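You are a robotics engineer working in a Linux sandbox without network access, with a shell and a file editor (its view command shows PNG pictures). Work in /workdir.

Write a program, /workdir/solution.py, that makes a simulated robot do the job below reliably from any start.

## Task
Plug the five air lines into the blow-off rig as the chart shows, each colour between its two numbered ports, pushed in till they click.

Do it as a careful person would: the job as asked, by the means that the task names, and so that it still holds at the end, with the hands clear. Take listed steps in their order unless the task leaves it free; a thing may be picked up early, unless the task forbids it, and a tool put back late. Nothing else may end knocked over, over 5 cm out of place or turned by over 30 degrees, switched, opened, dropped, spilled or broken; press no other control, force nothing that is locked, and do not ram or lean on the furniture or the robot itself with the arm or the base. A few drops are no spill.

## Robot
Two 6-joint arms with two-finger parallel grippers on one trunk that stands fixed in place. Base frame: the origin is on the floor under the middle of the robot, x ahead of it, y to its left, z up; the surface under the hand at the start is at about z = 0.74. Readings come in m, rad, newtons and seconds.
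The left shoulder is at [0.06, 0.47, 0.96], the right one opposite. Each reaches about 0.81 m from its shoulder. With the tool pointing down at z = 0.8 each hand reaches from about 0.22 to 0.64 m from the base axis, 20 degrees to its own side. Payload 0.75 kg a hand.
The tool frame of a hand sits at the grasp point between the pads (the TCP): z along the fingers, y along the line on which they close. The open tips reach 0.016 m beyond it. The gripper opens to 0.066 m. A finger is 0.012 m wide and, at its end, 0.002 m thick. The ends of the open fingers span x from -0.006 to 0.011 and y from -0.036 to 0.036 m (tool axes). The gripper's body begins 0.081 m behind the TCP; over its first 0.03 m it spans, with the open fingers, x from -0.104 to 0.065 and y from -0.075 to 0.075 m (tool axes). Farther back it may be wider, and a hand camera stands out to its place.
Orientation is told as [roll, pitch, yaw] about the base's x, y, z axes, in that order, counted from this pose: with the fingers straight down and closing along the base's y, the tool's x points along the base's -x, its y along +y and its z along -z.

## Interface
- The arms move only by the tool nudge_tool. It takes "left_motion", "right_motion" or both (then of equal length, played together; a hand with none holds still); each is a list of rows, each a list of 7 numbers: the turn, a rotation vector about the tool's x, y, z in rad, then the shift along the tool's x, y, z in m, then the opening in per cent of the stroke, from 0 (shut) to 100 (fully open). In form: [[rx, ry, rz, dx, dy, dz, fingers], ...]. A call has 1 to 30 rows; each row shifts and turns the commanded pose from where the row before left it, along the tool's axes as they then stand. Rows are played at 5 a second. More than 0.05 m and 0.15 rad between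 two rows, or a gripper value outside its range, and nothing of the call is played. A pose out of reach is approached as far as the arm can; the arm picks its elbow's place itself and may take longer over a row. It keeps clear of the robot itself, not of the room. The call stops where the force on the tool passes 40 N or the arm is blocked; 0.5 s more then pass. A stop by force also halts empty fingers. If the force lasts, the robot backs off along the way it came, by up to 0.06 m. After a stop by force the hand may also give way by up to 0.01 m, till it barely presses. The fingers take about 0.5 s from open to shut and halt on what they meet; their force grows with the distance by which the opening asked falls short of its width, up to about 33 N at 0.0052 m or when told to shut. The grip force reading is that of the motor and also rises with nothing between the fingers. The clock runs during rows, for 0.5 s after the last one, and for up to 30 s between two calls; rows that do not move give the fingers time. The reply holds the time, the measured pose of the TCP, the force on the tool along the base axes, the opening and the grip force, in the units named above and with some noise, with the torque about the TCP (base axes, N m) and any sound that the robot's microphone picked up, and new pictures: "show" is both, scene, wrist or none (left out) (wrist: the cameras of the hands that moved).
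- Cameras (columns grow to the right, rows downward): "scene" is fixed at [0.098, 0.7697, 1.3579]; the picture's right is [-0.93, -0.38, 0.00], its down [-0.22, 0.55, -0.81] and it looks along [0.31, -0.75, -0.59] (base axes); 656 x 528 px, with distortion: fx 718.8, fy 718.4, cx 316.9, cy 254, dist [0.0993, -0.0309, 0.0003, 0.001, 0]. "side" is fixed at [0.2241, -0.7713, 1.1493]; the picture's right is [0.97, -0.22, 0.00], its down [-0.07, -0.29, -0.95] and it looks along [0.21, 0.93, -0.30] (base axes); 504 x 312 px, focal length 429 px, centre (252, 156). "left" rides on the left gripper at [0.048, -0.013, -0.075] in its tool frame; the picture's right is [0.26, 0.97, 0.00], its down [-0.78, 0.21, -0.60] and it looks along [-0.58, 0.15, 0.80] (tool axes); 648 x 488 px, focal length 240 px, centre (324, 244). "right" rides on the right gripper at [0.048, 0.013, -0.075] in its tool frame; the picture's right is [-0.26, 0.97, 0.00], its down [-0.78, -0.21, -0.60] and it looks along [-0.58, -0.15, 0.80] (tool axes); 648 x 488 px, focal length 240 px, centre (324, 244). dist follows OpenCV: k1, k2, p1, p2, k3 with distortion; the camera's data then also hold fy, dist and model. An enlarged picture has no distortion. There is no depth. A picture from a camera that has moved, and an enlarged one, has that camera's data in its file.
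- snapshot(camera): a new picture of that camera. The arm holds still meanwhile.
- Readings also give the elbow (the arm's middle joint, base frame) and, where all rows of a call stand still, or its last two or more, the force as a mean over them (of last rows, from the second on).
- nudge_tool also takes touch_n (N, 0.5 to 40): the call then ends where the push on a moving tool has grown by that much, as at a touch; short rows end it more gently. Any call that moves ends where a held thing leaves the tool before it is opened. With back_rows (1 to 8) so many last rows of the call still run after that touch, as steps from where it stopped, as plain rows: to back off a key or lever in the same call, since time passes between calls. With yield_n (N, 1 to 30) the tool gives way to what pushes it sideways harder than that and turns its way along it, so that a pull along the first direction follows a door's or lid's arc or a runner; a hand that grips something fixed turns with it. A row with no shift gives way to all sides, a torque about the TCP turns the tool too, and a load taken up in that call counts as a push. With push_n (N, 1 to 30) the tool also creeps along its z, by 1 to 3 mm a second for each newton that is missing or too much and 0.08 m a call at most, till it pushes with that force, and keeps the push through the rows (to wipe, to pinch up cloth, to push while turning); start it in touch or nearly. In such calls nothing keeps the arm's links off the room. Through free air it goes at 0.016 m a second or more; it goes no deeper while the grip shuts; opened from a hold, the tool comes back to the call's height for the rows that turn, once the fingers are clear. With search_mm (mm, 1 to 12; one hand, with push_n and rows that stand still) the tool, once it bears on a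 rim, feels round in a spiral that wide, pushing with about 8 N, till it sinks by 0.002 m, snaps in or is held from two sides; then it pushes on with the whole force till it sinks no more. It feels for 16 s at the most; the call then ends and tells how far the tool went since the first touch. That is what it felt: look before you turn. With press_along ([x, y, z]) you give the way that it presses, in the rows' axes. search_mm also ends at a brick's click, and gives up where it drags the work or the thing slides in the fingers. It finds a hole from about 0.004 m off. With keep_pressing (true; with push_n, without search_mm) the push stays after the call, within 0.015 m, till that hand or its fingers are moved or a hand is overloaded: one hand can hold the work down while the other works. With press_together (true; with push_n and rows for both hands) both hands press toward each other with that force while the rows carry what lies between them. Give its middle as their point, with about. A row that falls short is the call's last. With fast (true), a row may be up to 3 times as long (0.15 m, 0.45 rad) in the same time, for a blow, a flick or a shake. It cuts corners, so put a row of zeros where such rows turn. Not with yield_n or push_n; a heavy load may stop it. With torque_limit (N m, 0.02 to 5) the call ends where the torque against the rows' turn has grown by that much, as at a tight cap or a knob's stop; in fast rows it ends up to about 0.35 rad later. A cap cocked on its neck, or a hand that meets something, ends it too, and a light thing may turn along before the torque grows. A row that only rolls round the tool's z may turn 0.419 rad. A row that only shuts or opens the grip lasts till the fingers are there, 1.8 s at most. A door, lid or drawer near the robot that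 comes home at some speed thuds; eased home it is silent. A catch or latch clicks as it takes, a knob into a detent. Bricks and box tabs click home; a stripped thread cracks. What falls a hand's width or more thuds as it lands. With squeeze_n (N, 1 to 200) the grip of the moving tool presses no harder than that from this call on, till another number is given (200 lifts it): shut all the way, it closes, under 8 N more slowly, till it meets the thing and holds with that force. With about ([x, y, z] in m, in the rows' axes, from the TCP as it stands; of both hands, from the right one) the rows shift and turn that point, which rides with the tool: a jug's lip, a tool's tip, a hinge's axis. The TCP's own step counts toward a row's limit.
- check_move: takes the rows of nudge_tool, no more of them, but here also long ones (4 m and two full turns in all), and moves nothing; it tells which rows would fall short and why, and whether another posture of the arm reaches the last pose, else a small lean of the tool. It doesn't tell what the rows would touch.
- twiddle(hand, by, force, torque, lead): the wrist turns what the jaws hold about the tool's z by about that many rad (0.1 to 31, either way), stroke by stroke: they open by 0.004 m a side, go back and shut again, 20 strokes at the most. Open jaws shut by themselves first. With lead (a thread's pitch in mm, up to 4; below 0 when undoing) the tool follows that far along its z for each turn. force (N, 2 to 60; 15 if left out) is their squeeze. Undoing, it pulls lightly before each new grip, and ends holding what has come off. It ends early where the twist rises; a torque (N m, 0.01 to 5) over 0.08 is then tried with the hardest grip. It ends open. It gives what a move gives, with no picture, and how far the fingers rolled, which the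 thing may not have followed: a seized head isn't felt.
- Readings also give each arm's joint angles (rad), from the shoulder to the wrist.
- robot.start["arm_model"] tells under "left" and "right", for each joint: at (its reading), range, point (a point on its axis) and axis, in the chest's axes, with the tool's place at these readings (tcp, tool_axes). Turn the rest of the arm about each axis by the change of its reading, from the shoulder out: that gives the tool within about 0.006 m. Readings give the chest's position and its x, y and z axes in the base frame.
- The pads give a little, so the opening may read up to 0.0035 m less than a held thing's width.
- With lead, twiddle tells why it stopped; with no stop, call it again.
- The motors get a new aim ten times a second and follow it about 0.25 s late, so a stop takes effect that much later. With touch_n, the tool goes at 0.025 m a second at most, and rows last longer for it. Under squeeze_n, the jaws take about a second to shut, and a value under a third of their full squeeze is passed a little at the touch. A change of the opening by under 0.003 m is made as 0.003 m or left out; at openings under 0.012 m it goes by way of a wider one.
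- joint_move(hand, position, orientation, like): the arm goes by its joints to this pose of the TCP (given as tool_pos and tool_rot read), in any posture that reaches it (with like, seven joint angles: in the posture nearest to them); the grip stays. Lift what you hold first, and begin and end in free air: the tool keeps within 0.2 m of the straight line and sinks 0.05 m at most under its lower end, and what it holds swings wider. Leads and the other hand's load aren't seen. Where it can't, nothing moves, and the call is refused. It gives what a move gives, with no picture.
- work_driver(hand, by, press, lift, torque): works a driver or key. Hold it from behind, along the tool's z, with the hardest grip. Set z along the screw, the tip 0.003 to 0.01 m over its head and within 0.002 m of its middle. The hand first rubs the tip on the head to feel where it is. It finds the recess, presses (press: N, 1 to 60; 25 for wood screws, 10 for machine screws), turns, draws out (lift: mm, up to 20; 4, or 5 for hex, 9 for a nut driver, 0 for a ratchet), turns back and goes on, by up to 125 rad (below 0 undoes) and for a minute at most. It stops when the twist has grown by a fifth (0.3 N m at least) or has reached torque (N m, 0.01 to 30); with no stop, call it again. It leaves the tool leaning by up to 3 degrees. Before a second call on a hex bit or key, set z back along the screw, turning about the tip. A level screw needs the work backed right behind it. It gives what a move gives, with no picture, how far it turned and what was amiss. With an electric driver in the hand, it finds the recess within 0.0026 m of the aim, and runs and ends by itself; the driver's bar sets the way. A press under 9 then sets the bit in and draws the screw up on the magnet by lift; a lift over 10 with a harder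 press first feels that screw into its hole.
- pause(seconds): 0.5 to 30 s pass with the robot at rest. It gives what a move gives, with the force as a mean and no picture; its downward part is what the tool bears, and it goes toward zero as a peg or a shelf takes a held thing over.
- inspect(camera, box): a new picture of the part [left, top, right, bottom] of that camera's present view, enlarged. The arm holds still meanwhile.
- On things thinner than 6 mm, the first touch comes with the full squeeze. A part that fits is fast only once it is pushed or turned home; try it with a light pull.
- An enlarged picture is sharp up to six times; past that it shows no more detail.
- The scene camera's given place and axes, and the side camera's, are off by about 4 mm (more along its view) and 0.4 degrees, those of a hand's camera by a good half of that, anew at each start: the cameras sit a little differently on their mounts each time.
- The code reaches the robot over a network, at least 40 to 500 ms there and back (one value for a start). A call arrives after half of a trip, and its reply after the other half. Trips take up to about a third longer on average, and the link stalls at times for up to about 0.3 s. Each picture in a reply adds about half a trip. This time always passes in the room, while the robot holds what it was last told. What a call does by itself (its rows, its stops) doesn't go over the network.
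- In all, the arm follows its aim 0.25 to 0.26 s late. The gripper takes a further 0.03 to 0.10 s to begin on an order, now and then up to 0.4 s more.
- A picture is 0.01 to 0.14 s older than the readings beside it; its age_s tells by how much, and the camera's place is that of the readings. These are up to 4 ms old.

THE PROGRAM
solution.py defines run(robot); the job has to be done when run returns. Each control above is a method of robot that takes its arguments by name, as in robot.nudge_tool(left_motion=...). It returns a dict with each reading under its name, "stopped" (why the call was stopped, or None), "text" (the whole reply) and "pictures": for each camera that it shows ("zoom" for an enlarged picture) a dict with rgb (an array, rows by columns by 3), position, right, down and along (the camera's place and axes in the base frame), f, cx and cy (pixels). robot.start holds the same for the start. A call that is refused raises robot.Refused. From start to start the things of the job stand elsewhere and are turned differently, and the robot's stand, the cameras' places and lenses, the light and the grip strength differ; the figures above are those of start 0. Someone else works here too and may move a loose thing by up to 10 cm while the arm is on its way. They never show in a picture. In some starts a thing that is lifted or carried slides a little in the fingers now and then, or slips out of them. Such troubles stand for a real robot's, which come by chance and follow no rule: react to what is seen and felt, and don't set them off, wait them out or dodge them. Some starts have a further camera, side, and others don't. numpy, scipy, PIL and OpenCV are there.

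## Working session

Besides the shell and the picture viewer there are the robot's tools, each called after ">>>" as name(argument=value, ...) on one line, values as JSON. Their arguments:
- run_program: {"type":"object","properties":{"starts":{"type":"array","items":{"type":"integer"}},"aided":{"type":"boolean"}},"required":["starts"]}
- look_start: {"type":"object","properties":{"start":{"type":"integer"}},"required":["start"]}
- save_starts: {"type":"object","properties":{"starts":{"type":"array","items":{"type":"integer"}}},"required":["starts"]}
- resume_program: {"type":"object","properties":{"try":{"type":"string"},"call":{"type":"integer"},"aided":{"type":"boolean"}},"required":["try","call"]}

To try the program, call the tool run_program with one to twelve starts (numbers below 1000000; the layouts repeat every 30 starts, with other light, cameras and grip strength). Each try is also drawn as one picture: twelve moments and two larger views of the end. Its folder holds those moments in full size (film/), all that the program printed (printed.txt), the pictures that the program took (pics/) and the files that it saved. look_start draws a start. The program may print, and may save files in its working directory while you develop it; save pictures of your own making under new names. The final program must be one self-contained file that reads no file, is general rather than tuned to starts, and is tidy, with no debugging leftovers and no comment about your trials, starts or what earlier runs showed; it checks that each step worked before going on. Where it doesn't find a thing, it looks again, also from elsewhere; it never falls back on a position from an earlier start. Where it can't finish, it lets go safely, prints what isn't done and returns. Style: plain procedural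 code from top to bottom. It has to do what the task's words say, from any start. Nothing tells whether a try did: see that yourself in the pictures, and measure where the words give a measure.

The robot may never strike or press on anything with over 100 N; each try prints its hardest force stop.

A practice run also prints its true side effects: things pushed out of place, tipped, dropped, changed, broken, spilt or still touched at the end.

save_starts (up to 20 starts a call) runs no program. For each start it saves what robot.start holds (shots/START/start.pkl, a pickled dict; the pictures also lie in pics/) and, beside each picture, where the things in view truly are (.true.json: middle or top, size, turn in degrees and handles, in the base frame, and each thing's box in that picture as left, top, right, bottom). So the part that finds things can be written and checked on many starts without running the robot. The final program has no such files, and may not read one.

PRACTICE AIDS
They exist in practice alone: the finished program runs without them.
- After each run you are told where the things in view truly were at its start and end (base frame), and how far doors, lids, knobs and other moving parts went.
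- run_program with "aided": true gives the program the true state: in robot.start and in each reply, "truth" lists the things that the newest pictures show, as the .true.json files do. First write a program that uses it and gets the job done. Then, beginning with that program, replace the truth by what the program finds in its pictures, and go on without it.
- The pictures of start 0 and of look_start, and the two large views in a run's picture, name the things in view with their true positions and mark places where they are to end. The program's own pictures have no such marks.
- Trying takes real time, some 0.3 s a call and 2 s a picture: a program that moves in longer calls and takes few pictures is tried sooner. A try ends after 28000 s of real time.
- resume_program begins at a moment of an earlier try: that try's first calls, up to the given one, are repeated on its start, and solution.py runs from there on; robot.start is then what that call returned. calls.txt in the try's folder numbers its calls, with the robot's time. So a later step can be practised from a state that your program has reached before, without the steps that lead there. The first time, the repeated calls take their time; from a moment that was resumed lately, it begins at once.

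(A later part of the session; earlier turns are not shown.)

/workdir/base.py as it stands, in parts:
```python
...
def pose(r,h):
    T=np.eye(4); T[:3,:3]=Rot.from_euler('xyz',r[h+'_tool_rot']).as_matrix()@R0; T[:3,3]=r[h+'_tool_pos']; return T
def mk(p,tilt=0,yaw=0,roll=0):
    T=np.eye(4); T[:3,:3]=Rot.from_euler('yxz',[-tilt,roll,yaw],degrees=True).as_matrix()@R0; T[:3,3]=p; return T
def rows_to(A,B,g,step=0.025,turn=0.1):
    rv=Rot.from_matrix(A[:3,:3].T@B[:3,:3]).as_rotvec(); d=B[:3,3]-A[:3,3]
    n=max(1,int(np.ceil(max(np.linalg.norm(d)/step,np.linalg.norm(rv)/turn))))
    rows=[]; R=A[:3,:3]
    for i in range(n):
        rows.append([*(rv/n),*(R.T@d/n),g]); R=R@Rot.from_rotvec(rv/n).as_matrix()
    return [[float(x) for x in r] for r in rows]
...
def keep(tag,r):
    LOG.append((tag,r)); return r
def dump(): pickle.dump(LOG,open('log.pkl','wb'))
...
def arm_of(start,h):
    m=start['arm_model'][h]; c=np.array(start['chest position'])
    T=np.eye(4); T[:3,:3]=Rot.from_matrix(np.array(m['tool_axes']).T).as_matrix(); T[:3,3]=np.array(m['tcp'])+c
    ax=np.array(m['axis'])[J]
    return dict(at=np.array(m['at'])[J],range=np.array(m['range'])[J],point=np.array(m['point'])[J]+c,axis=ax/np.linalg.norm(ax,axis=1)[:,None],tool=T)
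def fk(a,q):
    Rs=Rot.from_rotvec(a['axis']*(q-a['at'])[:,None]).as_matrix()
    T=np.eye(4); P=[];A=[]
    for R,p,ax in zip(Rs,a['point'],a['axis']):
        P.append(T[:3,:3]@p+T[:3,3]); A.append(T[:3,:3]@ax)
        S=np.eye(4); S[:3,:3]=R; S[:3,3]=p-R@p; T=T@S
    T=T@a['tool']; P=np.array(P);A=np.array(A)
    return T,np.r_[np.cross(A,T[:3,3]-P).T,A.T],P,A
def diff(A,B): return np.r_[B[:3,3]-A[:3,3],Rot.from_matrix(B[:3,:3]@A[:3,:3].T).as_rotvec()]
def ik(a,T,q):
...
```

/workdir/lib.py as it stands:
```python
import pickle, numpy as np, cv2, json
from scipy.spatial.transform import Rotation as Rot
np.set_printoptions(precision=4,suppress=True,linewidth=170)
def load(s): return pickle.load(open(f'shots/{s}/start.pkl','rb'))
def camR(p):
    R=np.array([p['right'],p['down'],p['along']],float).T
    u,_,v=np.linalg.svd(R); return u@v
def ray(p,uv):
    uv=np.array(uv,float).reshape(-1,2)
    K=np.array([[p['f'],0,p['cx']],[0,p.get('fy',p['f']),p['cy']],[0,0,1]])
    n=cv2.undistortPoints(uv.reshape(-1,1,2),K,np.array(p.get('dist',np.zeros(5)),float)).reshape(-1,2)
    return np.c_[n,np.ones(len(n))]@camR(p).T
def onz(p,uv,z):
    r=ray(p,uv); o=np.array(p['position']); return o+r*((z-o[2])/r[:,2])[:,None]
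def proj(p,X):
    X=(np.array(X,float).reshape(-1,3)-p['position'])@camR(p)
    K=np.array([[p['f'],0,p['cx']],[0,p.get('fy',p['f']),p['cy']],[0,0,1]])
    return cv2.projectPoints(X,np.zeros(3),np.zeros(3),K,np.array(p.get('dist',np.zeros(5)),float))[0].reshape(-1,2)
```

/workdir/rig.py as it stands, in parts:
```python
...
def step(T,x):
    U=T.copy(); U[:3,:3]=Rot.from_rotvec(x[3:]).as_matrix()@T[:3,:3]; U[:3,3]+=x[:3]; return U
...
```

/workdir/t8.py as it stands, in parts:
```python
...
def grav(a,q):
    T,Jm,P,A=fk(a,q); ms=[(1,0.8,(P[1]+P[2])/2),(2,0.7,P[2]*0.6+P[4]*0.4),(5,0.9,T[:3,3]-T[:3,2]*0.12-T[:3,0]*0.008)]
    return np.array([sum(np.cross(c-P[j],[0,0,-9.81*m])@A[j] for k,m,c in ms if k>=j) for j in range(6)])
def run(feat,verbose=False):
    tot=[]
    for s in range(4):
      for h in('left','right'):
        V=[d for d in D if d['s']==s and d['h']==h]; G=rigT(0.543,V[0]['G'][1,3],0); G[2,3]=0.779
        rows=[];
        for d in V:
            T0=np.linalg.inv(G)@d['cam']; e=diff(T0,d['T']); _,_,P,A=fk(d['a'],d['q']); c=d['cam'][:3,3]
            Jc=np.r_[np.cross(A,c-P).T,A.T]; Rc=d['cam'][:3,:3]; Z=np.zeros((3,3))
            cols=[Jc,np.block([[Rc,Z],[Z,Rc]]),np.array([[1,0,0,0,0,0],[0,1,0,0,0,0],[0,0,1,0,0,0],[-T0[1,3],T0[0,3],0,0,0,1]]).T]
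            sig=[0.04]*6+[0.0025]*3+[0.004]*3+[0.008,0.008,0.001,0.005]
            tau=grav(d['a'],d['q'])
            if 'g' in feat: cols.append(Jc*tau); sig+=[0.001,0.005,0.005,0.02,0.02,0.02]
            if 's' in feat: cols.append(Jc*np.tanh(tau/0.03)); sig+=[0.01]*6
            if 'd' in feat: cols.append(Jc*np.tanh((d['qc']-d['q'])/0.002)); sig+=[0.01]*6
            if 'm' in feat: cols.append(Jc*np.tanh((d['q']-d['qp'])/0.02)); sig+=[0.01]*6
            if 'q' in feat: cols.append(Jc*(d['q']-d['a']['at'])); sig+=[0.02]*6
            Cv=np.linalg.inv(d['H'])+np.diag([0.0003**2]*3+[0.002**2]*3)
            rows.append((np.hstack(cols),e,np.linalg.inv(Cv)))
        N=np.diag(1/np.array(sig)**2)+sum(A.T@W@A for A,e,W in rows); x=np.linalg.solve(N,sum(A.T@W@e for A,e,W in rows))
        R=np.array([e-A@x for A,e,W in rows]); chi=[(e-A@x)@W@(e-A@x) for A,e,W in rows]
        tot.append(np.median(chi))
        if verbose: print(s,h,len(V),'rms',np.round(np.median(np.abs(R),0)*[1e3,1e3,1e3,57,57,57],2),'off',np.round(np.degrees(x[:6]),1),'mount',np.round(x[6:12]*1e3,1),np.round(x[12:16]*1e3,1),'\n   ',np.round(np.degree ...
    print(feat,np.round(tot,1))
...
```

```bash
cd /workdir; python3 - <<'E'
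s=open('t8.py').read()
s=s.replace("""        N=np.diag(1/np.array(sig)**2)+sum(A.T@W@A for A,e,W in rows); x=np.linalg.solve(N,sum(A.T@W@e for A,e,W in rows))
        R=np.array([e-A@x for A,e,W in rows]); chi=[(e-A@x)@W@(e-A@x) for A,e,W in rows]
""","""        w=np.ones(len(rows))
        for it in range(30):
            N=np.diag(1/np.array(sig)**2)+sum(k*A.T@W@A for k,(A,e,W) in zip(w,rows)); x=np.linalg.solve(N,sum(k*A.T@W@e for k,(A,e,W) in zip(w,rows)))
            R=np.array([e-A@x for A,e,W in rows]); chi=np.array([(e-A@x)@W@(e-A@x) for A,e,W in rows]); w=1/(1+chi/max(12,300*0.7**it))**2
        if verbose: print(np.sort(chi).astype(int))
""").replace("0.543,V","0.545,V").replace("0.008,0.008,0.001","0.01,0.01,0.001")
open('t8.py','w').write(s)
E
python3 t8.py | head -36
```

```text
 [4.4 4.2 3.1 1.9 4.  8.5 3.3 2.4]
g [3.7 2.4 2.5 1.5 2.7 6.  2.9 1.8]
s [4.4 4.2 3.  2.  3.8 6.9 3.  2.5]
d [3.9 3.  3.1 1.7 2.7 4.8 3.4 2.4]
m [3.7 2.5 3.  1.7 2.8 3.6 3.  1.9]
q [2.9 0.9 1.7 0.8 1.3 2.5 2.  1. ]
gs [3.8 2.3 2.2 1.5 2.4 6.2 2.7 1.7]
gm [3.8 2.1 2.5 1.2 2.2 3.3 2.2 1.9]
gd [3.4 1.5 2.3 1.3 2.1 3.  2.9 2. ]
gsm [3.8 2.3 2.2 1.3 2.2 3.4 2.1 1.7]
gsq [2.8 0.9 1.7 0.6 1.2 2.3 1.8 1. ]
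[ 0  1  1  1  1  1  1  1  2  3  3  3  3  4  4  4  4  4  4  6  8 12 14 22]
0 left 24 rms [0.48 0.5  0.66 0.04 0.24 0.09] off [ 0.2 -0.1  0.3 -0.1 -1.3 -0.2] mount [ 0.5 -2.6  2.7 -0.5 -3.8 -2.9] [-3.2 -1.8 -1.1  0.5] 
    [ 0.    0.02 -0.18  0.2   0.13  0.01  0.   -0.01  0.02  0.01  0.01 -0.08]
[  0   0   0   0   1   1   2   2   2   3   3   4   6  16  44 162 574]
0 right 17 rms [0.31 0.44 0.33 0.05 0.11 0.02] off [ 0.9 -0.2  0.9 -2.9  1.2 -0.5] mount [-1.8  0.2  1.9 -0.9 -1.7 -1.1] [ 5.6  0.5 -0.1  0.9] 
    [ 0.    0.06 -0.36  0.13  0.37 -0.02  0.   -0.02  0.06 -0.11  0.   -0.06]
[   0    1    1    1    1    1    1    1    1    2    2    2    2    2    2    2    2    2    3    3    3    3    4  300 5910 7111 8199 9423]
1 left 28 rms [0.47 0.26 0.86 0.06 0.2  0.07] off [-0.9 -0.4  0.8  2.3  1.4  0.9] mount [ 1.   1.1  1.8 -4.1 -0.3 -0.6] [ 6.   8.3 -1.1 -1.5] 
    [ 0.    0.04 -0.27 -0.29 -0.02 -0.01  0.   -0.02  0.05  0.11 -0.   -0.01]
[  0   0   0   0   0   0   0   0   1   1   1   1   2   3   3   4 102 161 264]
1 right 19 rms [0.18 0.15 0.43 0.02 0.11 0.03] off [-0.3 -0.4  1.   1.2  1.1  1. ] mount [-0.5  0.  -0.3  1.  -0.3  0.1] [ 6.7  5.7 -0.   0.1] 
    [ 0.    0.04 -0.24 -0.53  0.09 -0.02  0.   -0.02  0.06  0.04 -0.02 -0.01]
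[  0   0   0   0   0   1   1   1   1   2   2   2   2   2   2   3   3   3   3   4   4   5   5   7 510 772]
2 left 26 rms [0.21 0.2  0.29 0.04 0.14 0.03] off [-0.4 -0.4  1.1  1.4 -0.1 -1.6] mount [ 0.2 -0.4  0.4 -3.   1.7  1.6] [ 4.3 -3.9  0.2  0.1] 
    [ 0.    0.07 -0.31 -0.7   0.31 -0.02  0.   -0.02  0.07  0.06 -0.03 -0.11]
[   0    1    1    1    1    2    3    6    6  152  240  444  667  938 1135 1770]
2 right 16 rms [0.71 0.53 0.79 0.18 0.21 0.2 ] off [ 0.9 -0.1  0.5 -1.9 -1.1  2. ] mount [-0.7  1.  -2.   3.6  1.   1.3] [-1.3 -5.2  0.1  0.7] 
    [ 0.    0.03 -0.17 -0.19 -0.05  0.02  0.   -0.01  0.03 -0.16 -0.02  0.13]
[   0    0    0    1    1    1    1    1    2    2    2    2    2    2    2    2    3    3    3    3    5    7   14   16  141  482 1022 1638]
3 left 28 rms [0.56 0.24 0.67 0.05 0.22 0.05] off [-0.3 -0.6  1.1  0.6  0.5 -2.8] mount [ 0.3 -1.1 -3.4  0.9 -2.4 -1.3] [ 5.9 -5.1 -0.2  0. ] 
    [ 0.    0.05 -0.25 -0.13  0.14 -0.03  0.   -0.04  0.07  0.04  0.03  0.01]
[  0   0   0   0   0   0   0   1   1   1   1   2   2   3   4   5 344 407 431 757]
3 right 20 rms [0.45 0.37 0.4  0.04 0.12 0.07] off [-0.2 -0.4  0.7  1.1  0.3 -2.9] mount [ 3.3  0.8  0.7  1.3 -1.6 -2.4] [ 2.2 -5.9  0.2  0.9] 
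    [ 0.    0.04 -0.24 -0.14  0.21  0.    0.   -0.02  0.04  0.07 -0.04  0.01]
gs [3.8 2.3 2.2 1.5 2.4 6.2 2.7 1.7]
```

```bash
cd /workdir; cat > t9.py <<'E'
from rig import *
exec(open('t8.py').read().split('def run')[0].split('\n',2)[2])
for s in range(4):
  L=pickle.load(open(f'runs/004_start{s}/log.pkl','rb')); V=[r for t,r in L if t=='view']
  for h in('left','right'):
    a=arm_of(L[0][1],h); W=[r for r in V if r['hand']==h]; E=[];S=[];G=[]
    for r0,r in zip(W,W[1:]):
        q=np.array(r[h+'_joint angles'])[J]; qc=ik(a,r['cmd'],q); qm=ik(a,pose(r,h),q)
        T=r['cmd'].copy(); d=diff(r['cmd'],r0['cmd']); qb=ik(a,step(T,d*0.1),q)
        E.append(np.degrees(qc-qm)); S.append(np.degrees(qc-qb)); G.append(grav(a,q))
    E=np.array(E);S=np.array(S); o=''
    for j in range(6):
        p=E[S[:,j]>0.2,j]; m=E[S[:,j]<-0.2,j]; o+=f' | {p.mean():.2f}({p.std():.2f}) {m.mean():.2f}({m.std():.2f})'
    print(s,h[0],o)
L=pickle.load(open(f'runs/004_start1/log.pkl','rb'))
ims=[r['pictures']['zoom']['rgb'][::-1,::-1,::-1] for t,r in L if t=='zoom']
cv2.imwrite('v/a.png',np.vstack([np.hstack([cv2.resize(i,(486,366),interpolation=cv2.INTER_AREA) for i in ims[k*4:k*4+4]]) for k in range(3)]))
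E
python3 t9.py
```

```text
0 l  | 0.22(0.07) -0.12(0.19) | 0.28(0.30) -1.73(0.33) | 0.56(0.32) -0.23(0.43) | 0.08(0.23) 0.00(0.43) | -0.00(0.25) -0.22(0.23) | -0.08(0.40) -0.25(0.31)
0 r  | 0.19(0.07) 0.07(0.16) | 0.83(0.23) -1.14(0.39) | 0.46(0.17) -0.40(0.29) | -0.44(0.32) -0.95(0.61) | 0.10(0.26) -0.21(0.24) | 0.59(0.66) 0.36(0.49)
1 l  | 0.09(0.12) -0.16(0.08) | 0.18(0.43) -1.60(0.30) | 0.39(0.22) -0.11(0.49) | -0.01(0.35) -0.08(0.28) | 0.07(0.38) -0.18(0.20) | 0.09(0.37) -0.28(0.45)
1 r  | 0.19(0.11) -0.20(0.12) | 0.56(0.25) -1.30(0.33) | 0.50(0.18) -0.29(0.45) | 0.08(0.50) -0.38(0.30) | -0.01(0.30) -0.32(0.27) | 0.34(0.32) -0.09(0.58)
2 l  | 0.16(0.07) -0.19(0.08) | 0.11(0.45) -1.89(0.28) | 0.78(0.22) 0.03(0.78) | 0.58(0.27) 0.16(0.36) | -0.22(0.46) -0.69(0.26) | 0.05(0.43) -0.29(0.39)
2 r  | 0.21(0.07) -0.12(0.07) | 0.51(0.52) -1.15(0.30) | 0.26(0.11) -0.48(0.20) | -0.17(0.21) -0.34(0.38) | 0.16(0.17) -0.06(0.22) | 0.13(0.33) -0.05(0.24)
3 l  | 0.14(0.07) -0.16(0.13) | 0.17(0.79) -1.52(0.33) | 0.65(0.19) -0.21(0.27) | -0.29(0.54) -1.08(0.91) | -0.10(0.24) -0.68(0.17) | 0.64(0.81) 0.17(0.52)
3 r  | 0.10(0.11) -0.07(0.14) | 0.44(0.63) -1.40(0.37) | 0.54(0.14) -0.34(0.60) | 0.12(0.34) -0.05(0.40) | 0.03(0.36) -0.20(0.23) | 0.16(0.29) -0.15(0.43)
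```

```bash
cd /workdir; cat > t10.py <<'E'
from rig import *
exec(open('t8.py').read().split('def run')[0].split('\n',2)[2])
for s in range(4):
  L=pickle.load(open(f'runs/004_start{s}/log.pkl','rb')); V=[r for t,r in L if t=='view']
  for h in('left','right'):
    a=arm_of(L[0][1],h); W=[r for r in V if r['hand']==h]; E=[];S=[];G=[]
    for r in W:
        q=np.array(r[h+'_joint angles'])[J]; qc=ik(a,r['cmd'],q); qm=ik(a,pose(r,h),q)
        E.append(qc-qm); S.append(-fk(a,qm)[1].T@np.r_[r[h+'_mean force'],r[h+'_moment']]); G.append(grav(a,q))
    E=np.array(E);S=np.array(S);G=np.array(G); o=''
    for j in range(6):
        A=np.c_[E[:,j],np.ones(len(E))]; x=np.linalg.lstsq(A,S[:,j],rcond=None)[0]; o+=f' | {x[0]:.0f} {x[1]:.2f} ({np.std(A@x-S[:,j]):.2f}/{np.std(S[:,j]):.2f})'
    print(s,h[0],o)
E
python3 t10.py
```

```text
0 l  | 99 0.09 (0.92/0.98) | 3 -1.00 (0.94/0.94) | 290 -1.18 (2.83/3.99) | -7 -0.02 (0.31/0.32) | -130 -0.67 (2.65/2.72) | 1 0.00 (0.04/0.04)
0 r  | 98 -0.05 (0.96/0.99) | 11 -0.56 (0.94/0.96) | 347 -0.66 (2.01/3.64) | -9 -0.15 (0.22/0.24) | -91 -0.61 (2.47/2.52) | -1 0.01 (0.06/0.06)
1 l  | 115 0.05 (1.05/1.10) | -11 -0.94 (0.87/0.88) | 263 -0.23 (3.16/3.90) | -1 -0.00 (0.27/0.27) | 134 0.23 (2.65/2.76) | 0 0.00 (0.05/0.05)
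1 r  | 108 0.19 (0.82/0.92) | 37 -0.73 (1.09/1.26) | 266 -0.88 (2.10/3.19) | 2 -0.03 (0.22/0.22) | -134 -0.64 (1.97/2.11) | -1 0.01 (0.06/0.06)
2 l  | 237 0.07 (0.95/1.21) | -9 -1.22 (0.65/0.67) | 195 -1.95 (3.93/4.57) | 6 -0.06 (0.31/0.31) | -11 -0.73 (3.13/3.13) | -1 -0.00 (0.06/0.07)
2 r  | 113 -0.12 (0.71/0.79) | 32 -0.81 (0.80/0.96) | 382 0.37 (1.75/3.12) | -0 -0.02 (0.23/0.23) | -27 -0.25 (2.02/2.02) | 0 -0.01 (0.06/0.06)
3 l  | 100 0.04 (0.79/0.85) | 29 -0.91 (1.17/1.28) | 327 -1.56 (2.36/3.60) | -9 -0.13 (0.19/0.22) | -97 -0.84 (2.19/2.26) | -1 0.01 (0.07/0.07)
3 r  | 53 -0.15 (1.07/1.08) | 3 -0.47 (1.23/1.23) | 282 -0.84 (2.98/4.19) | -6 0.06 (0.29/0.30) | 51 -0.11 (2.70/2.72) | 2 0.00 (0.05/0.05)
```

```bash
cd /workdir; cat base.py > solution.py; cat >> solution.py <<'E'
def run(robot):
    r=robot.start
    A={h:arm_of(r,h) for h in ('left','right')}
    C={h:pose(r,h) for h in A}
    keep('start',r)
    def go(h,T,g=100,show='none',**k):
        r=robot.nudge_tool(**{h+'_motion':rows_to(C[h],T,g)+[[0,0,0,0,0,0,g]]*2},show=show,**k); C[h]=T
        r['cmd']=T; r['hand']=h
        if r['stopped']: print(r['text'])
        return r
    h='left'
    go('right',mk([0.33,-0.3,0.98],15))
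    for T,box in ((mk([0.49,0.15,0.80],-5,-14),[204,30,444,210]),(mk([0.435,0.155,0.785],20,-14),[204,100,444,280]),(mk([0.435,0.13,0.785],15,-75),[204,60,444,240])):
        keep('view',go(h,T,100,'wrist')); keep('zoom',robot.inspect(camera=h,box=box))
    T=mk([0.45,0.2,0.83],25,0); go(h,T)
    for g in (100,60,40,22,0):
        keep('finger',go(h,T,g,'wrist'))
    go(h,T,22)
    go('right',mk([0.45,0.0,0.86],15,70))
    keep('other',robot.snapshot(camera='right')); keep('other',robot.inspect(camera='right',box=[204,180,444,360]))
    go('right',mk([0.33,-0.3,0.98],15))
    q0=ik(A[h],T,A[h]['at']); 
    def jgo(q,n=2):
        T=fk(A[h],q)[0]; r=robot.nudge_tool(left_motion=rows_to(C[h],T,22)+[[0,0,0,0,0,0,22]]*n); C[h]=T
        return np.degrees(ik(A[h],pose(r,h),q)-q0)
    for d in list(np.arange(0,2.01,0.2))+list(np.arange(1.8,-1.6,-0.2)):
        print(round(d,1),np.round(jgo(q0+np.radians(d)*np.array([0.4,1,0.7,0.7,0.7,0.7])),2))
    dump()
E
```

```text
(no output)
```

>>> run_program(starts=[0])

```text
start 0: the program ran to its end; ended at 75 s after 46 calls; force stops 0; side effects: none; picture: runs/005_start0/film.png
truly, at the start (base frame, m): green air line middle [0.302, 0.312, 0.743]; green air plug middle [0.425, 0.311, 0.747], turned 78.0 degrees; green air plug middle [0.415, 0.264, 0.747], turned 78.0 degrees; blue air line middle [0.321, 0.208, 0.743]; blue air plug middle [0.444, 0.201, 0.747], turned 76.0 degrees; blue air plug middle [0.432, 0.155, 0.747], turned 76.0 degrees; yellow air line middle [0.342, 0.015, 0.743]; yellow air plug middle [0.428, 0.103, 0.747], turned 129.0 degrees; yellow air plug middle [0.453, 0.063, 0.747], turned 125.0 degrees; red air line middle [0.348, -0.113, 0.743]; red air plug middle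 [0.429, -0.02, 0.747], turned 124.0 degrees; red air plug middle [0.459, -0.059, 0.747], turned 127.0 degrees; black air line middle [0.305, -0.088, 0.745]; black air plug middle [0.422, -0.127, 0.747], turned 61.0 degrees; black air plug middle [0.398, -0.169, 0.747], turned 59.0 degrees; bored steel block middle [0.342, -0.335, 0.758], turned -87.0 degrees
truly, at the end (base frame, m): green air line middle [0.302, 0.312, 0.743]; green air plug middle [0.425, 0.311, 0.747], turned 78.0 degrees; green air plug middle [0.415, 0.264, 0.747], turned 78.0 degrees; blue air line middle [0.321, 0.208, 0.743]; blue air plug middle [0.444, 0.201, 0.747], turned 76.0 degrees; blue air plug middle [0.432, 0.155, 0.747], turned 76.0 degrees; yellow air line middle [0.342, 0.015, 0.743]; yellow air plug middle [0.428, 0.103, 0.747], turned 129.0 degrees; yellow air plug middle [0.453, 0.063, 0.747], turned 125.0 degrees; red air line middle [0.348, -0.113, 0.743]; red air plug middle [0.429, -0.02, 0.747], turned 124.0 degrees; red air plug middle [0.459, -0.059, 0.747], turned 127.0 degrees; black air line middle [0.305, -0.088, 0.745]; black air plug middle [0.422, -0.127, 0.747], turned 61.0 degrees; black air plug middle [0.398, -0.169, 0.747], turned 59.0 degrees; bored steel block middle [0.342, -0.335, 0.758], turned -87.0 degrees
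0.0 [-0.12  1.43 -0.53  0.33 -0.05 -0.24]
0.2 [-0.12  1.43 -0.35  0.67 -0.07 -0.21]
0.4 [-0.1   1.4  -0.22  0.56  0.29 -0.08]
0.6 [-0.07  1.35 -0.12  0.69  0.3  -0.15]
0.8 [0.07 1.36 0.17 0.45 0.33 0.37]
1.0 [0.08 1.31 0.3  1.12 0.76 0.21]
1.2 [0.29 1.32 0.46 0.8  0.73 0.6 ]
1.4 [0.37 1.34 0.51 1.22 0.92 0.55]
1.6 [0.37 1.31 0.78 1.42 0.82 0.45]
1.8 [0.62 1.39 0.74 1.56 1.4  0.94]
2.0 [0.72 1.43 0.84 1.54 1.34 1.08]
1.8 [0.72 1.45 0.85 1.27 1.64 1.48]
1.6 [0.78 1.45 0.94 1.18 1.31 1.48]
1.4 [0.74 1.48 0.86 1.61 1.36 0.59]
1.2 [0.65 1.47 0.78 1.3  1.37 0.74]
1.0 [0.43 1.46 0.78 1.15 0.86 0.66]
0.8 [ 0.3   1.49  0.55  1.43  0.85 -0.12]
0.6 [0.26 1.44 0.32 0.87 0.79 0.2 ]
0.4 [0.28 1.48 0.15 0.45 0.43 0.22]
0.2 [0.22 1.44 0.17 0.03 0.41 0.46]
0.0 [0.14 1.38 0.05 0.18 0.29 0.2 ]
-0.2 [-0.01  1.33  0.03 -0.09 -0.22 -0.18]
-0.4 [-0.24  1.09 -0.14  0.04 -0.35 -0.36]
-0.6 [-0.28  0.9  -0.12  0.21 -0.38 -1.05]
-0.8 [-0.26  0.71 -0.24  0.02 -0.41 -0.95]
-1.0 [-0.24  0.51 -0.32 -0.7  -0.41 -0.41]
-1.2 [-0.45  0.24 -0.57 -0.13 -0.41 -1.48]
-1.4 [-0.48  0.07 -0.63 -0.79 -0.84 -1.12]
```

```bash
cd /workdir; python3 - <<'E'
from rig import *
L=pickle.load(open(f'runs/005_start0/log.pkl','rb'))
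g=lambda r:list(r['pictures'].values())[0]['rgb'][::-1,::-1,::-1]
ims=[g(r) for t,r in L if t=='zoom']+[g(r) for t,r in L if t=='finger'][3:4]+[g(r) for t,r in L if t=='other']
cv2.imwrite('v/a.png',np.vstack([np.hstack(ims[k*3:k*3+3]) for k in range(2)]))
E
```

```text
(no output)
```

View /workdir/v/a.png

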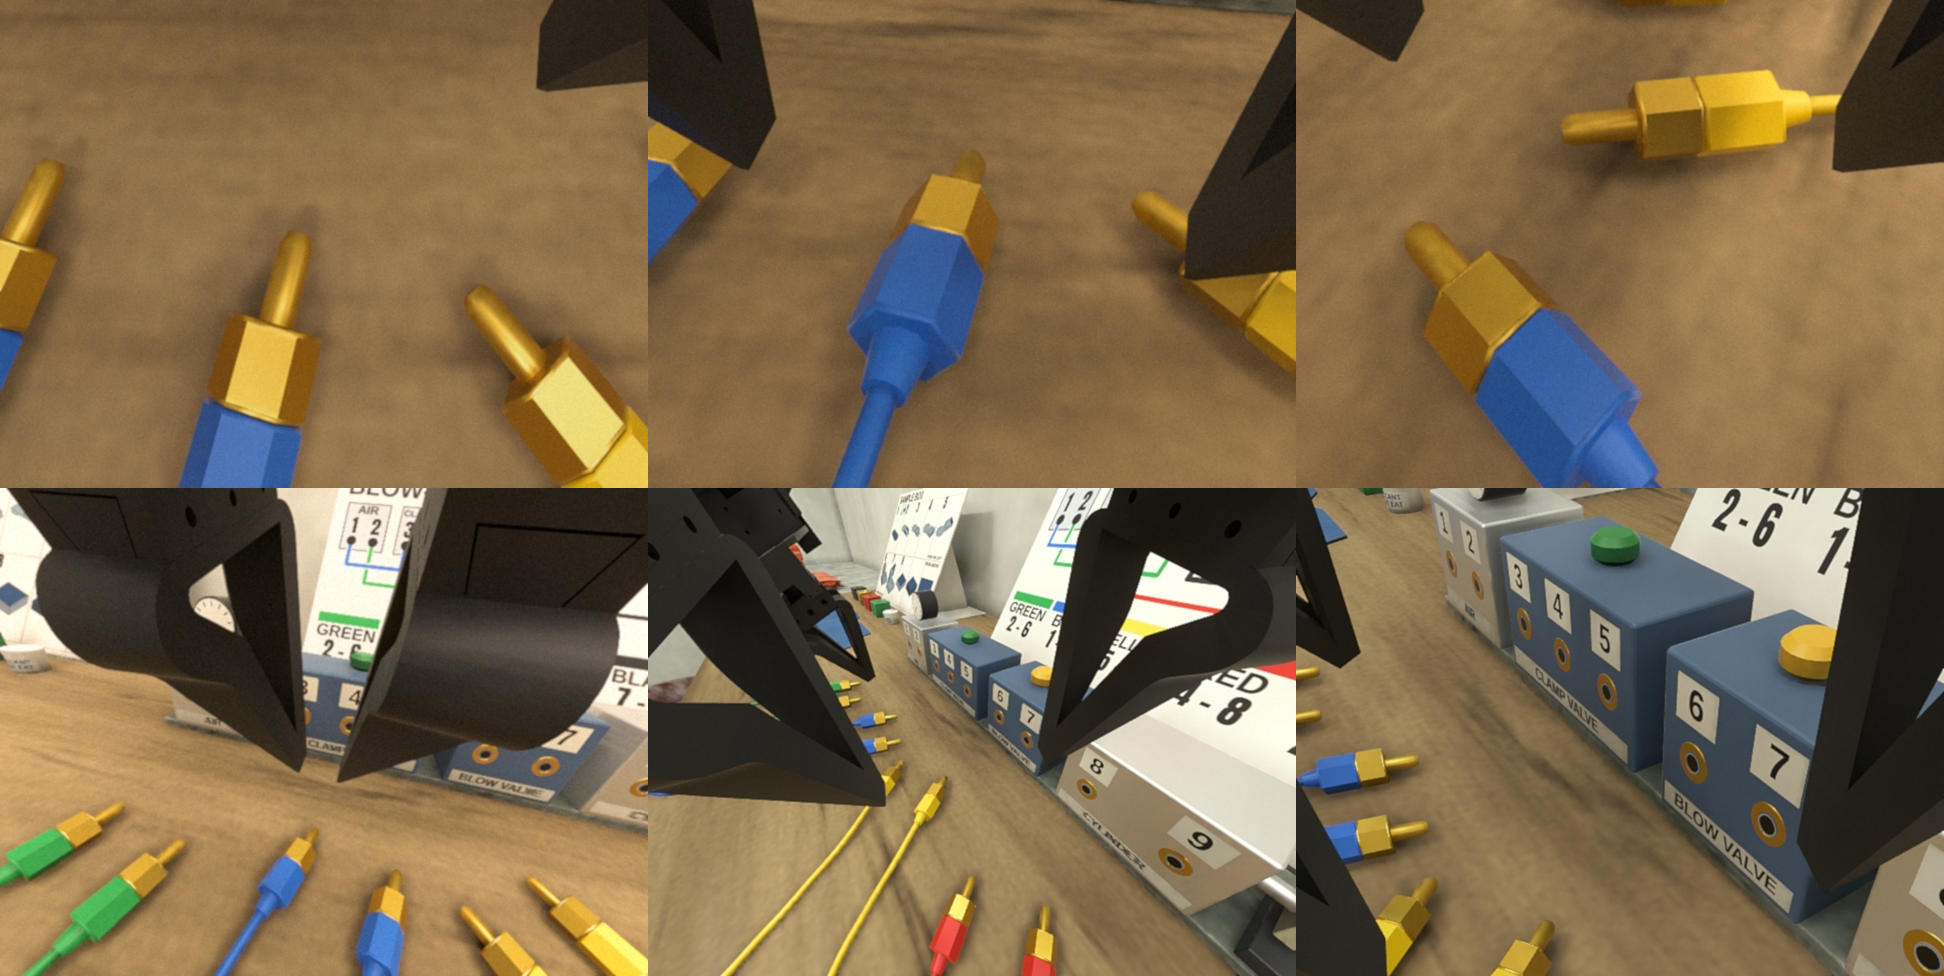

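```bash
cd /workdir; cat base.py > solution.py; cat >> solution.py <<'E'
def run(robot):
    r=robot.start
    A={h:arm_of(r,h) for h in ('left','right')}
    C={h:pose(r,h) for h in A}
    keep('start',r)
    def go(tag,h,T,g=22,still=2,**k):
        r=robot.nudge_tool(**{h+'_motion':rows_to(C[h],T,g)+[[0,0,0,0,0,0,g]]*still},**k); C[h]=T
        r['cmd']=T; r['hand']=h
        return keep(tag,r)
    h='left'
    go('x','right',mk([0.33,-0.3,0.98],15))
    p=np.array([0.42,0.15,0.83]); go('x',h,mk(p,25))
    for i in range(4): go('still',h,mk(p,25))
    for i in range(14):
        p=p+[0.001,0,0]; go('fwd',h,mk(p,25))
    for i in range(8):
        p=p+[0.003,0,0]; go('fwd3',h,mk(p,25))
    for i in range(16):
        p=p+[0,0,0.001]; go('up',h,mk(p,25),still=0)
    for i in range(10):
        p=p+[0,0.001,0]; go('side',h,mk(p,25),still=0)
    dump()
E
cat > t11.py <<'E'
from base import *
import sys
L=pickle.load(open(sys.argv[1]+'/log.pkl','rb')); a=arm_of(L[0][1],'left'); q0=None
for t,r in L[2:]:
    q=np.array(r['left_joint angles'])[J]; qc=ik(a,r['cmd'],q); e=diff(r['cmd'],pose(r,'left'))
    if q0 is None: q0=q
    f=lambda v,w=5,d=1:' '.join(f'{x:{w}.{d}f}' for x in v)
    print(t[:4],f(e[:3]*1e3),'|',f(e[3:]*1e3,3,0),'|',f((qc-q0)*1e3,3,0),'|',f((q-q0)*1e3,3,0))
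E
```

```text
(no output)
```

>>> run_program(starts=[1])

```text
start 1: the program ran to its end; ended at 62 s after 54 calls; force stops 0; side effects: none; picture: runs/006_start1/film.png
truly, at the start (base frame, m): green air line middle [0.397, 0.27, 0.743]; green air plug middle [0.518, 0.25, 0.747], turned 70.0 degrees; green air plug middle [0.502, 0.205, 0.747], turned 70.0 degrees; blue air line middle [0.362, 0.133, 0.743]; blue air plug middle [0.484, 0.119, 0.747], turned 72.0 degrees; blue air plug middle [0.469, 0.073, 0.747], turned 72.0 degrees; yellow air line middle [0.371, 0.008, 0.743]; yellow air plug middle [0.493, 0.025, 0.747], turned 87.0 degrees; yellow air plug middle [0.491, -0.023, 0.747], turned 87.0 degrees; red air line middle [0.356, -0.083, 0.743]; red air plug middle [0.478, -0.067, 0.747], turned 86.0 degrees; red air plug middle [0.475, -0.115, 0.747], turned 86.0 degrees; black air line middle [0.381, -0.217, 0.743]; black air plug middle [0.494, -0.167, 0.747], turned 102.0 degrees; black air plug middle [0.504, -0.214, 0.747], turned 102.0 degrees; bored steel block middle [0.342, -0.385, 0.758], turned -87.0 degrees
truly, at the end (base frame, m): green air line middle [0.397, 0.27, 0.743]; green air plug middle [0.518, 0.25, 0.747], turned 70.0 degrees; green air plug middle [0.502, 0.205, 0.747], turned 70.0 degrees; blue air line middle [0.362, 0.133, 0.743]; blue air plug middle [0.484, 0.119, 0.747], turned 72.0 degrees; blue air plug middle [0.469, 0.073, 0.747], turned 72.0 degrees; yellow air line middle [0.371, 0.008, 0.743]; yellow air plug middle [0.493, 0.025, 0.747], turned 87.0 degrees; yellow air plug middle [0.491, -0.023, 0.747], turned 87.0 degrees; red air line middle [0.356, -0.083, 0.743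]; red air plug middle [0.478, -0.067, 0.747], turned 86.0 degrees; red air plug middle [0.475, -0.115, 0.747], turned 86.0 degrees; black air line middle [0.381, -0.217, 0.743]; black air plug middle [0.494, -0.167, 0.747], turned 102.0 degrees; black air plug middle [0.504, -0.214, 0.747], turned 102.0 degrees; bored steel block middle [0.342, -0.385, 0.758], turned -87.0 degrees
```

```bash
cd /workdir; python3 t11.py $(ls -d runs/* | tail -1)
```

```text
x   1.8  -2.8   6.9 | -10  -9  -1 |  -0   9   8  -3  -6   4 |   0   0   0   0   0   0
stil   1.7  -2.5   6.4 |  -9  -8  -1 |  -0   9   8  -3  -6   4 |   0   0   1   0  -2   0
stil   1.3  -2.6   6.2 |  -8  -8  -1 |  -0   9   8  -3  -6   4 |   0   0   1   0  -2   0
stil   1.2  -2.4   5.9 |  -8  -8  -1 |  -0   9   8  -3  -6   4 |   0   0   3   0  -2   0
stil   1.2  -1.8   5.5 |  -8  -8  -1 |  -0   9   8  -3  -6   4 |   0   0   3   0  -2   0
fwd   0.2  -1.6   5.3 |  -6  -6   1 |  -2  11   5  -2  -5   1 |   0   1   3   0  -2   0
fwd  -0.3  -1.2   4.8 |  -6  -6   1 |  -4  12   2  -0  -5  -2 |  -1   1   3   0  -2   0
fwd  -0.7  -0.3   3.5 |  -4  -4   0 |  -5  14  -1   1  -4  -5 |  -5   5   3   1  -2  -4
fwd  -1.4   0.3   2.4 |  -2  -2   2 |  -7  16  -4   2  -4  -9 |  -5   8   1   1  -2  -4
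fwd  -1.6  -0.8   2.8 |  -5  -2  -0 |  -9  17  -7   3  -3 -12 |  -5   8  -2   3  -2  -7
fwd  -1.1   0.5   2.8 |  -4  -2   1 | -11  19 -10   5  -3 -15 | -10  10  -4   3  -2 -11
fwd  -1.5  -0.5   2.6 |  -5  -2   1 | -13  21 -13   6  -2 -18 | -10  13  -7   5  -2 -12
fwd  -2.1  -0.7   2.8 |  -5  -2   1 | -14  22 -16   7  -2 -21 | -10  13  -9   7  -2 -16
fwd  -1.3  -0.4   3.2 |  -6  -2   0 | -16  24 -19   9  -1 -24 | -14  13 -13  10  -2 -21
fwd  -0.8  -0.5   2.8 |  -6  -2   0 | -18  26 -22  10  -1 -27 | -17  17 -18  12  -2 -25
fwd  -1.5  -0.7   3.0 |  -6  -4   0 | -20  27 -26  11  -0 -30 | -17  17 -20  12  -2 -25
fwd  -2.0  -0.5   3.1 |  -6  -4   0 | -21  29 -29  12   0 -33 | -17  19 -20  12  -2 -26
fwd  -2.0  -0.7   3.0 |  -6  -2   0 | -23  31 -32  14   1 -36 | -20  20 -23  14  -2 -32
fwd  -2.3  -0.8   3.6 |  -6  -4   0 | -25  33 -35  15   1 -39 | -20  20 -27  15   0 -33
fwd3  -2.3  -0.9   3.4 |  -8  -4  -1 | -30  38 -44  19   3 -48 | -26  26 -35  19   0 -42
fwd3  -1.7  -0.6   4.1 |  -6  -4   0 | -35  43 -54  23   5 -57 | -33  31 -48  24   3 -54
fwd3  -2.1  -0.6   3.6 |  -6  -4  -1 | -40  48 -64  27   7 -66 | -36  36 -55  28   5 -61
fwd3  -1.5  -0.7   3.9 |  -6  -2  -1 | -45  54 -74  31   9 -75 | -43  41 -67  33   8 -73
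fwd3  -2.3  -0.6   2.9 |  -6  -2   0 | -50  59 -84  35  11 -84 | -47  48 -76  35   8 -79
fwd3  -1.6  -0.3   2.4 |  -6  -2   0 | -55  65 -94  39  13 -93 | -54  55 -86  40   8 -89
fwd3  -1.9  -0.6   2.9 |  -6  -2   0 | -60  70 -104  43  15 -102 | -57  59 -95  43  12 -98
fwd3  -2.4  -0.4   3.1 |  -6  -2   0 | -64  76 -114  47  17 -110 | -61  64 -103  47  14 -105
up  -2.2  -0.5   2.2 |  -6  -2   0 | -64  74 -115  48  20 -112 | -61  64 -105  47  15 -105
up  -1.8  -1.0   2.0 |  -6  -2   0 | -64  72 -115  50  22 -114 | -62  64 -109  50  19 -110
up  -1.6  -0.5   1.0 |  -5   0   2 | -64  70 -116  51  24 -116 | -62  64 -109  52  21 -112
up  -1.5  -0.2   0.1 |  -3   0   3 | -64  68 -116  52  26 -118 | -62  64 -110  52  21 -112
up  -1.9   0.3  -1.3 |  -2   3   2 | -64  66 -117  54  28 -120 | -62  64 -110  54  26 -115
up  -1.9   0.3  -2.2 |   0   3   0 | -64  64 -118  55  31 -121 | -62  64 -110  56  26 -119
up  -1.7   0.1  -2.3 |   2   5   1 | -64  62 -118  57  33 -123 | -62  66 -114  59  31 -121
up  -1.6   0.3  -3.1 |   2   5   3 | -64  60 -119  58  35 -125 | -62  66 -116  59  33 -121
up  -1.8   0.4  -4.1 |   3   7   3 | -64  59 -120  59  37 -127 | -62  66 -116  59  36 -122
up  -2.0   0.5  -5.0 |   5   8   0 | -64  57 -120  61  40 -129 | -62  64 -117  63  38 -127
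up  -1.8   0.4  -5.8 |   5   8   0 | -64  55 -121  62  42 -130 | -64  64 -117  63  38 -127
up  -2.3   0.7  -7.0 |   6  10   1 | -64  53 -122  63  44 -132 | -64  64 -117  64  40 -129
up  -2.4   0.8  -7.8 |   8  10   2 | -64  51 -122  65  46 -134 | -64  64 -117  64  42 -131
up  -2.4   1.1  -8.6 |   8  10   2 | -64  49 -123  66  49 -136 | -64  64 -119  66  45 -131
up  -2.6   1.2  -9.5 |  10  12   3 | -64  48 -124  67  51 -137 | -64  64 -119  66  47 -131
up  -2.5   1.4 -10.4 |  10  12   3 | -64  46 -124  69  53 -139 | -64  64 -119  66  47 -131
side  -2.4   0.3 -10.2 |  10  12   3 | -66  44 -121  68  51 -140 | -64  64 -119  66  47 -131
side  -2.4  -0.6 -10.1 |  10  12   1 | -68  42 -117  68  49 -141 | -64  62 -119  68  47 -134
side  -1.8  -0.8  -9.9 |  10  12   1 | -69  40 -114  68  47 -141 | -66  62 -119  68  47 -136
side  -1.5  -0.2 -10.5 |  13  13   3 | -71  38 -110  67  45 -142 | -69  62 -117  68  47 -138
side  -2.7   0.4 -11.8 |  16  17   3 | -72  36 -107  67  43 -143 | -69  62 -110  68  47 -138
side  -2.7   0.6 -11.3 |  16  17   3 | -74  34 -104  67  41 -143 | -71  59 -107  68  47 -138
side  -2.6   0.1 -11.1 |  16  17   3 | -75  32 -100  66  39 -144 | -71  57 -105  68  45 -138
side  -2.1   0.9 -11.3 |  16  17   3 | -77  30 -97  66  37 -145 | -75  55 -102  68  43 -141
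side  -2.2   0.1 -11.2 |  16  17   3 | -79  28 -93  66  36 -146 | -76  55 -102  68  42 -141
side  -2.2   0.3 -10.7 |  15  17   5 | -80  26 -90  65  34 -146 | -78  52 -96  68  40 -143
```

```bash
cd /workdir; python3 - <<'E'
s=open('solution.py').read()
i=s.index("    for i in range(4): go('still'")
s=s[:i]+"""    q0=ik(A[h],C[h],A[h]['at'])
    for d in list(np.arange(0,2.01,0.2))+list(np.arange(1.8,0.6,-0.2)):
        go('j',h,fk(A[h],q0+np.radians(d)*np.array([0.4,1,0.7,0.7,0.7,0.7]))[0])
    dump()
"""
open('solution.py','w').write(s)
E
```

```text
(no output)
```

>>> run_program(starts=[1])

```text
start 1: the program ran to its end; ended at 29 s after 20 calls; force stops 0; side effects: none; picture: runs/007_start1/film.png
truly, at the start (base frame, m): green air line middle [0.397, 0.27, 0.743]; green air plug middle [0.518, 0.25, 0.747], turned 70.0 degrees; green air plug middle [0.502, 0.205, 0.747], turned 70.0 degrees; blue air line middle [0.362, 0.133, 0.743]; blue air plug middle [0.484, 0.119, 0.747], turned 72.0 degrees; blue air plug middle [0.469, 0.073, 0.747], turned 72.0 degrees; yellow air line middle [0.371, 0.008, 0.743]; yellow air plug middle [0.493, 0.025, 0.747], turned 87.0 degrees; yellow air plug middle [0.491, -0.023, 0.747], turned 87.0 degrees; red air line middle [0.356, -0.083, 0.743]; red air plug middle [0.478, -0.067, 0.747], turned 86.0 degrees; red air plug middle [0.475, -0.115, 0.747], turned 86.0 degrees; black air line middle [0.381, -0.217, 0.743]; black air plug middle [0.494, -0.167, 0.747], turned 102.0 degrees; black air plug middle [0.504, -0.214, 0.747], turned 102.0 degrees; bored steel block middle [0.342, -0.385, 0.758], turned -87.0 degrees
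truly, at the end (base frame, m): green air line middle [0.397, 0.27, 0.743]; green air plug middle [0.518, 0.25, 0.747], turned 70.0 degrees; green air plug middle [0.502, 0.205, 0.747], turned 70.0 degrees; blue air line middle [0.362, 0.133, 0.743]; blue air plug middle [0.484, 0.119, 0.747], turned 72.0 degrees; blue air plug middle [0.469, 0.073, 0.747], turned 72.0 degrees; yellow air line middle [0.371, 0.008, 0.743]; yellow air plug middle [0.493, 0.025, 0.747], turned 87.0 degrees; yellow air plug middle [0.491, -0.023, 0.747], turned 87.0 degrees; red air line middle [0.356, -0.083, 0.743]; red air plug middle [0.478, -0.067, 0.747], turned 86.0 degrees; red air plug middle [0.475, -0.115, 0.747], turned 86.0 degrees; black air line middle [0.381, -0.217, 0.743]; black air plug middle [0.494, -0.167, 0.747], turned 102.0 degrees; black air plug middle [0.504, -0.214, 0.747], turned 102.0 degrees; bored steel block middle [0.342, -0.385, 0.758], turned -87.0 degrees
```

```bash
cd /workdir; python3 t11.py $(ls -d runs/* | tail -1)
```

```text
x   1.9  -3.1   7.1 | -10  -7   0 |  -0   9  10  -6  -9   6 |   0   0   0   0   0   0
j   1.7  -2.8   6.7 |  -8  -7   1 |  -0   9  10  -6  -9   6 |   0   0   0   0   0   0
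j   1.8  -2.3   5.8 | -11 -10   1 |   1  12  13  -3  -6   8 |   0   3   8  -3  -7   7
j   2.6  -2.8   6.5 | -13 -11   5 |   3  16  15  -1  -4  11 |   2   6   8  -2  -5  14
j   2.9  -2.0   6.5 | -15 -11   3 |   4  19  17   1  -1  13 |   2   8  14   0  -5  16
j   3.1  -2.6   6.9 | -16 -14  -1 |   5  23  20   4   1  15 |   4  12  15   0  -3  18
j   2.8  -3.1   6.5 | -19  -7  -1 |   7  26  22   6   4  18 |   4  15  19  14  -3  11
j   1.7  -1.4   4.4 |  -9  -5   4 |   8  30  25   9   6  20 |   6  24  19  14   9  18
j   2.5  -1.6   4.8 | -10  -6   7 |  10  33  27  11   9  23 |   7  27  21  16  11  23
j   3.6  -2.0   6.0 | -12 -11   5 |  11  37  30  14  11  25 |   7  27  24  12  11  26
j   3.6  -2.7   6.5 | -14 -13   0 |  12  40  32  16  13  28 |   9  31  26  14  11  28
j   3.7  -2.6   5.9 | -15 -14  -1 |  14  44  35  19  16  30 |  13  34  29  14  11  32
j   0.6  -1.0   3.1 |  -4  -3   2 |  12  40  32  16  13  28 |  13  34  29  18  18  26
j  -0.9  -0.3   0.8 |   1   5   5 |  11  37  30  14  11  25 |  11  34  28  21  18  23
j  -1.1   0.2  -1.0 |   3   6   3 |  10  33  27  11   9  23 |   9  34  28  16  11  23
j  -2.5   1.1  -3.3 |   7  10   5 |   8  30  25   9   6  20 |   9  34  28  14  11  21
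j  -2.3   2.0  -5.4 |   8  14   2 |   7  26  22   6   4  18 |   6  34  26  16   4  12
j  -3.1   3.1  -7.0 |  12  14   5 |   5  23  20   4   1  15 |   6  34  26   7   4  18
j  -3.7   3.6  -8.7 |  17  15   7 |   4  19  17   1  -1  13 |   6  34  22   4   4  18
```

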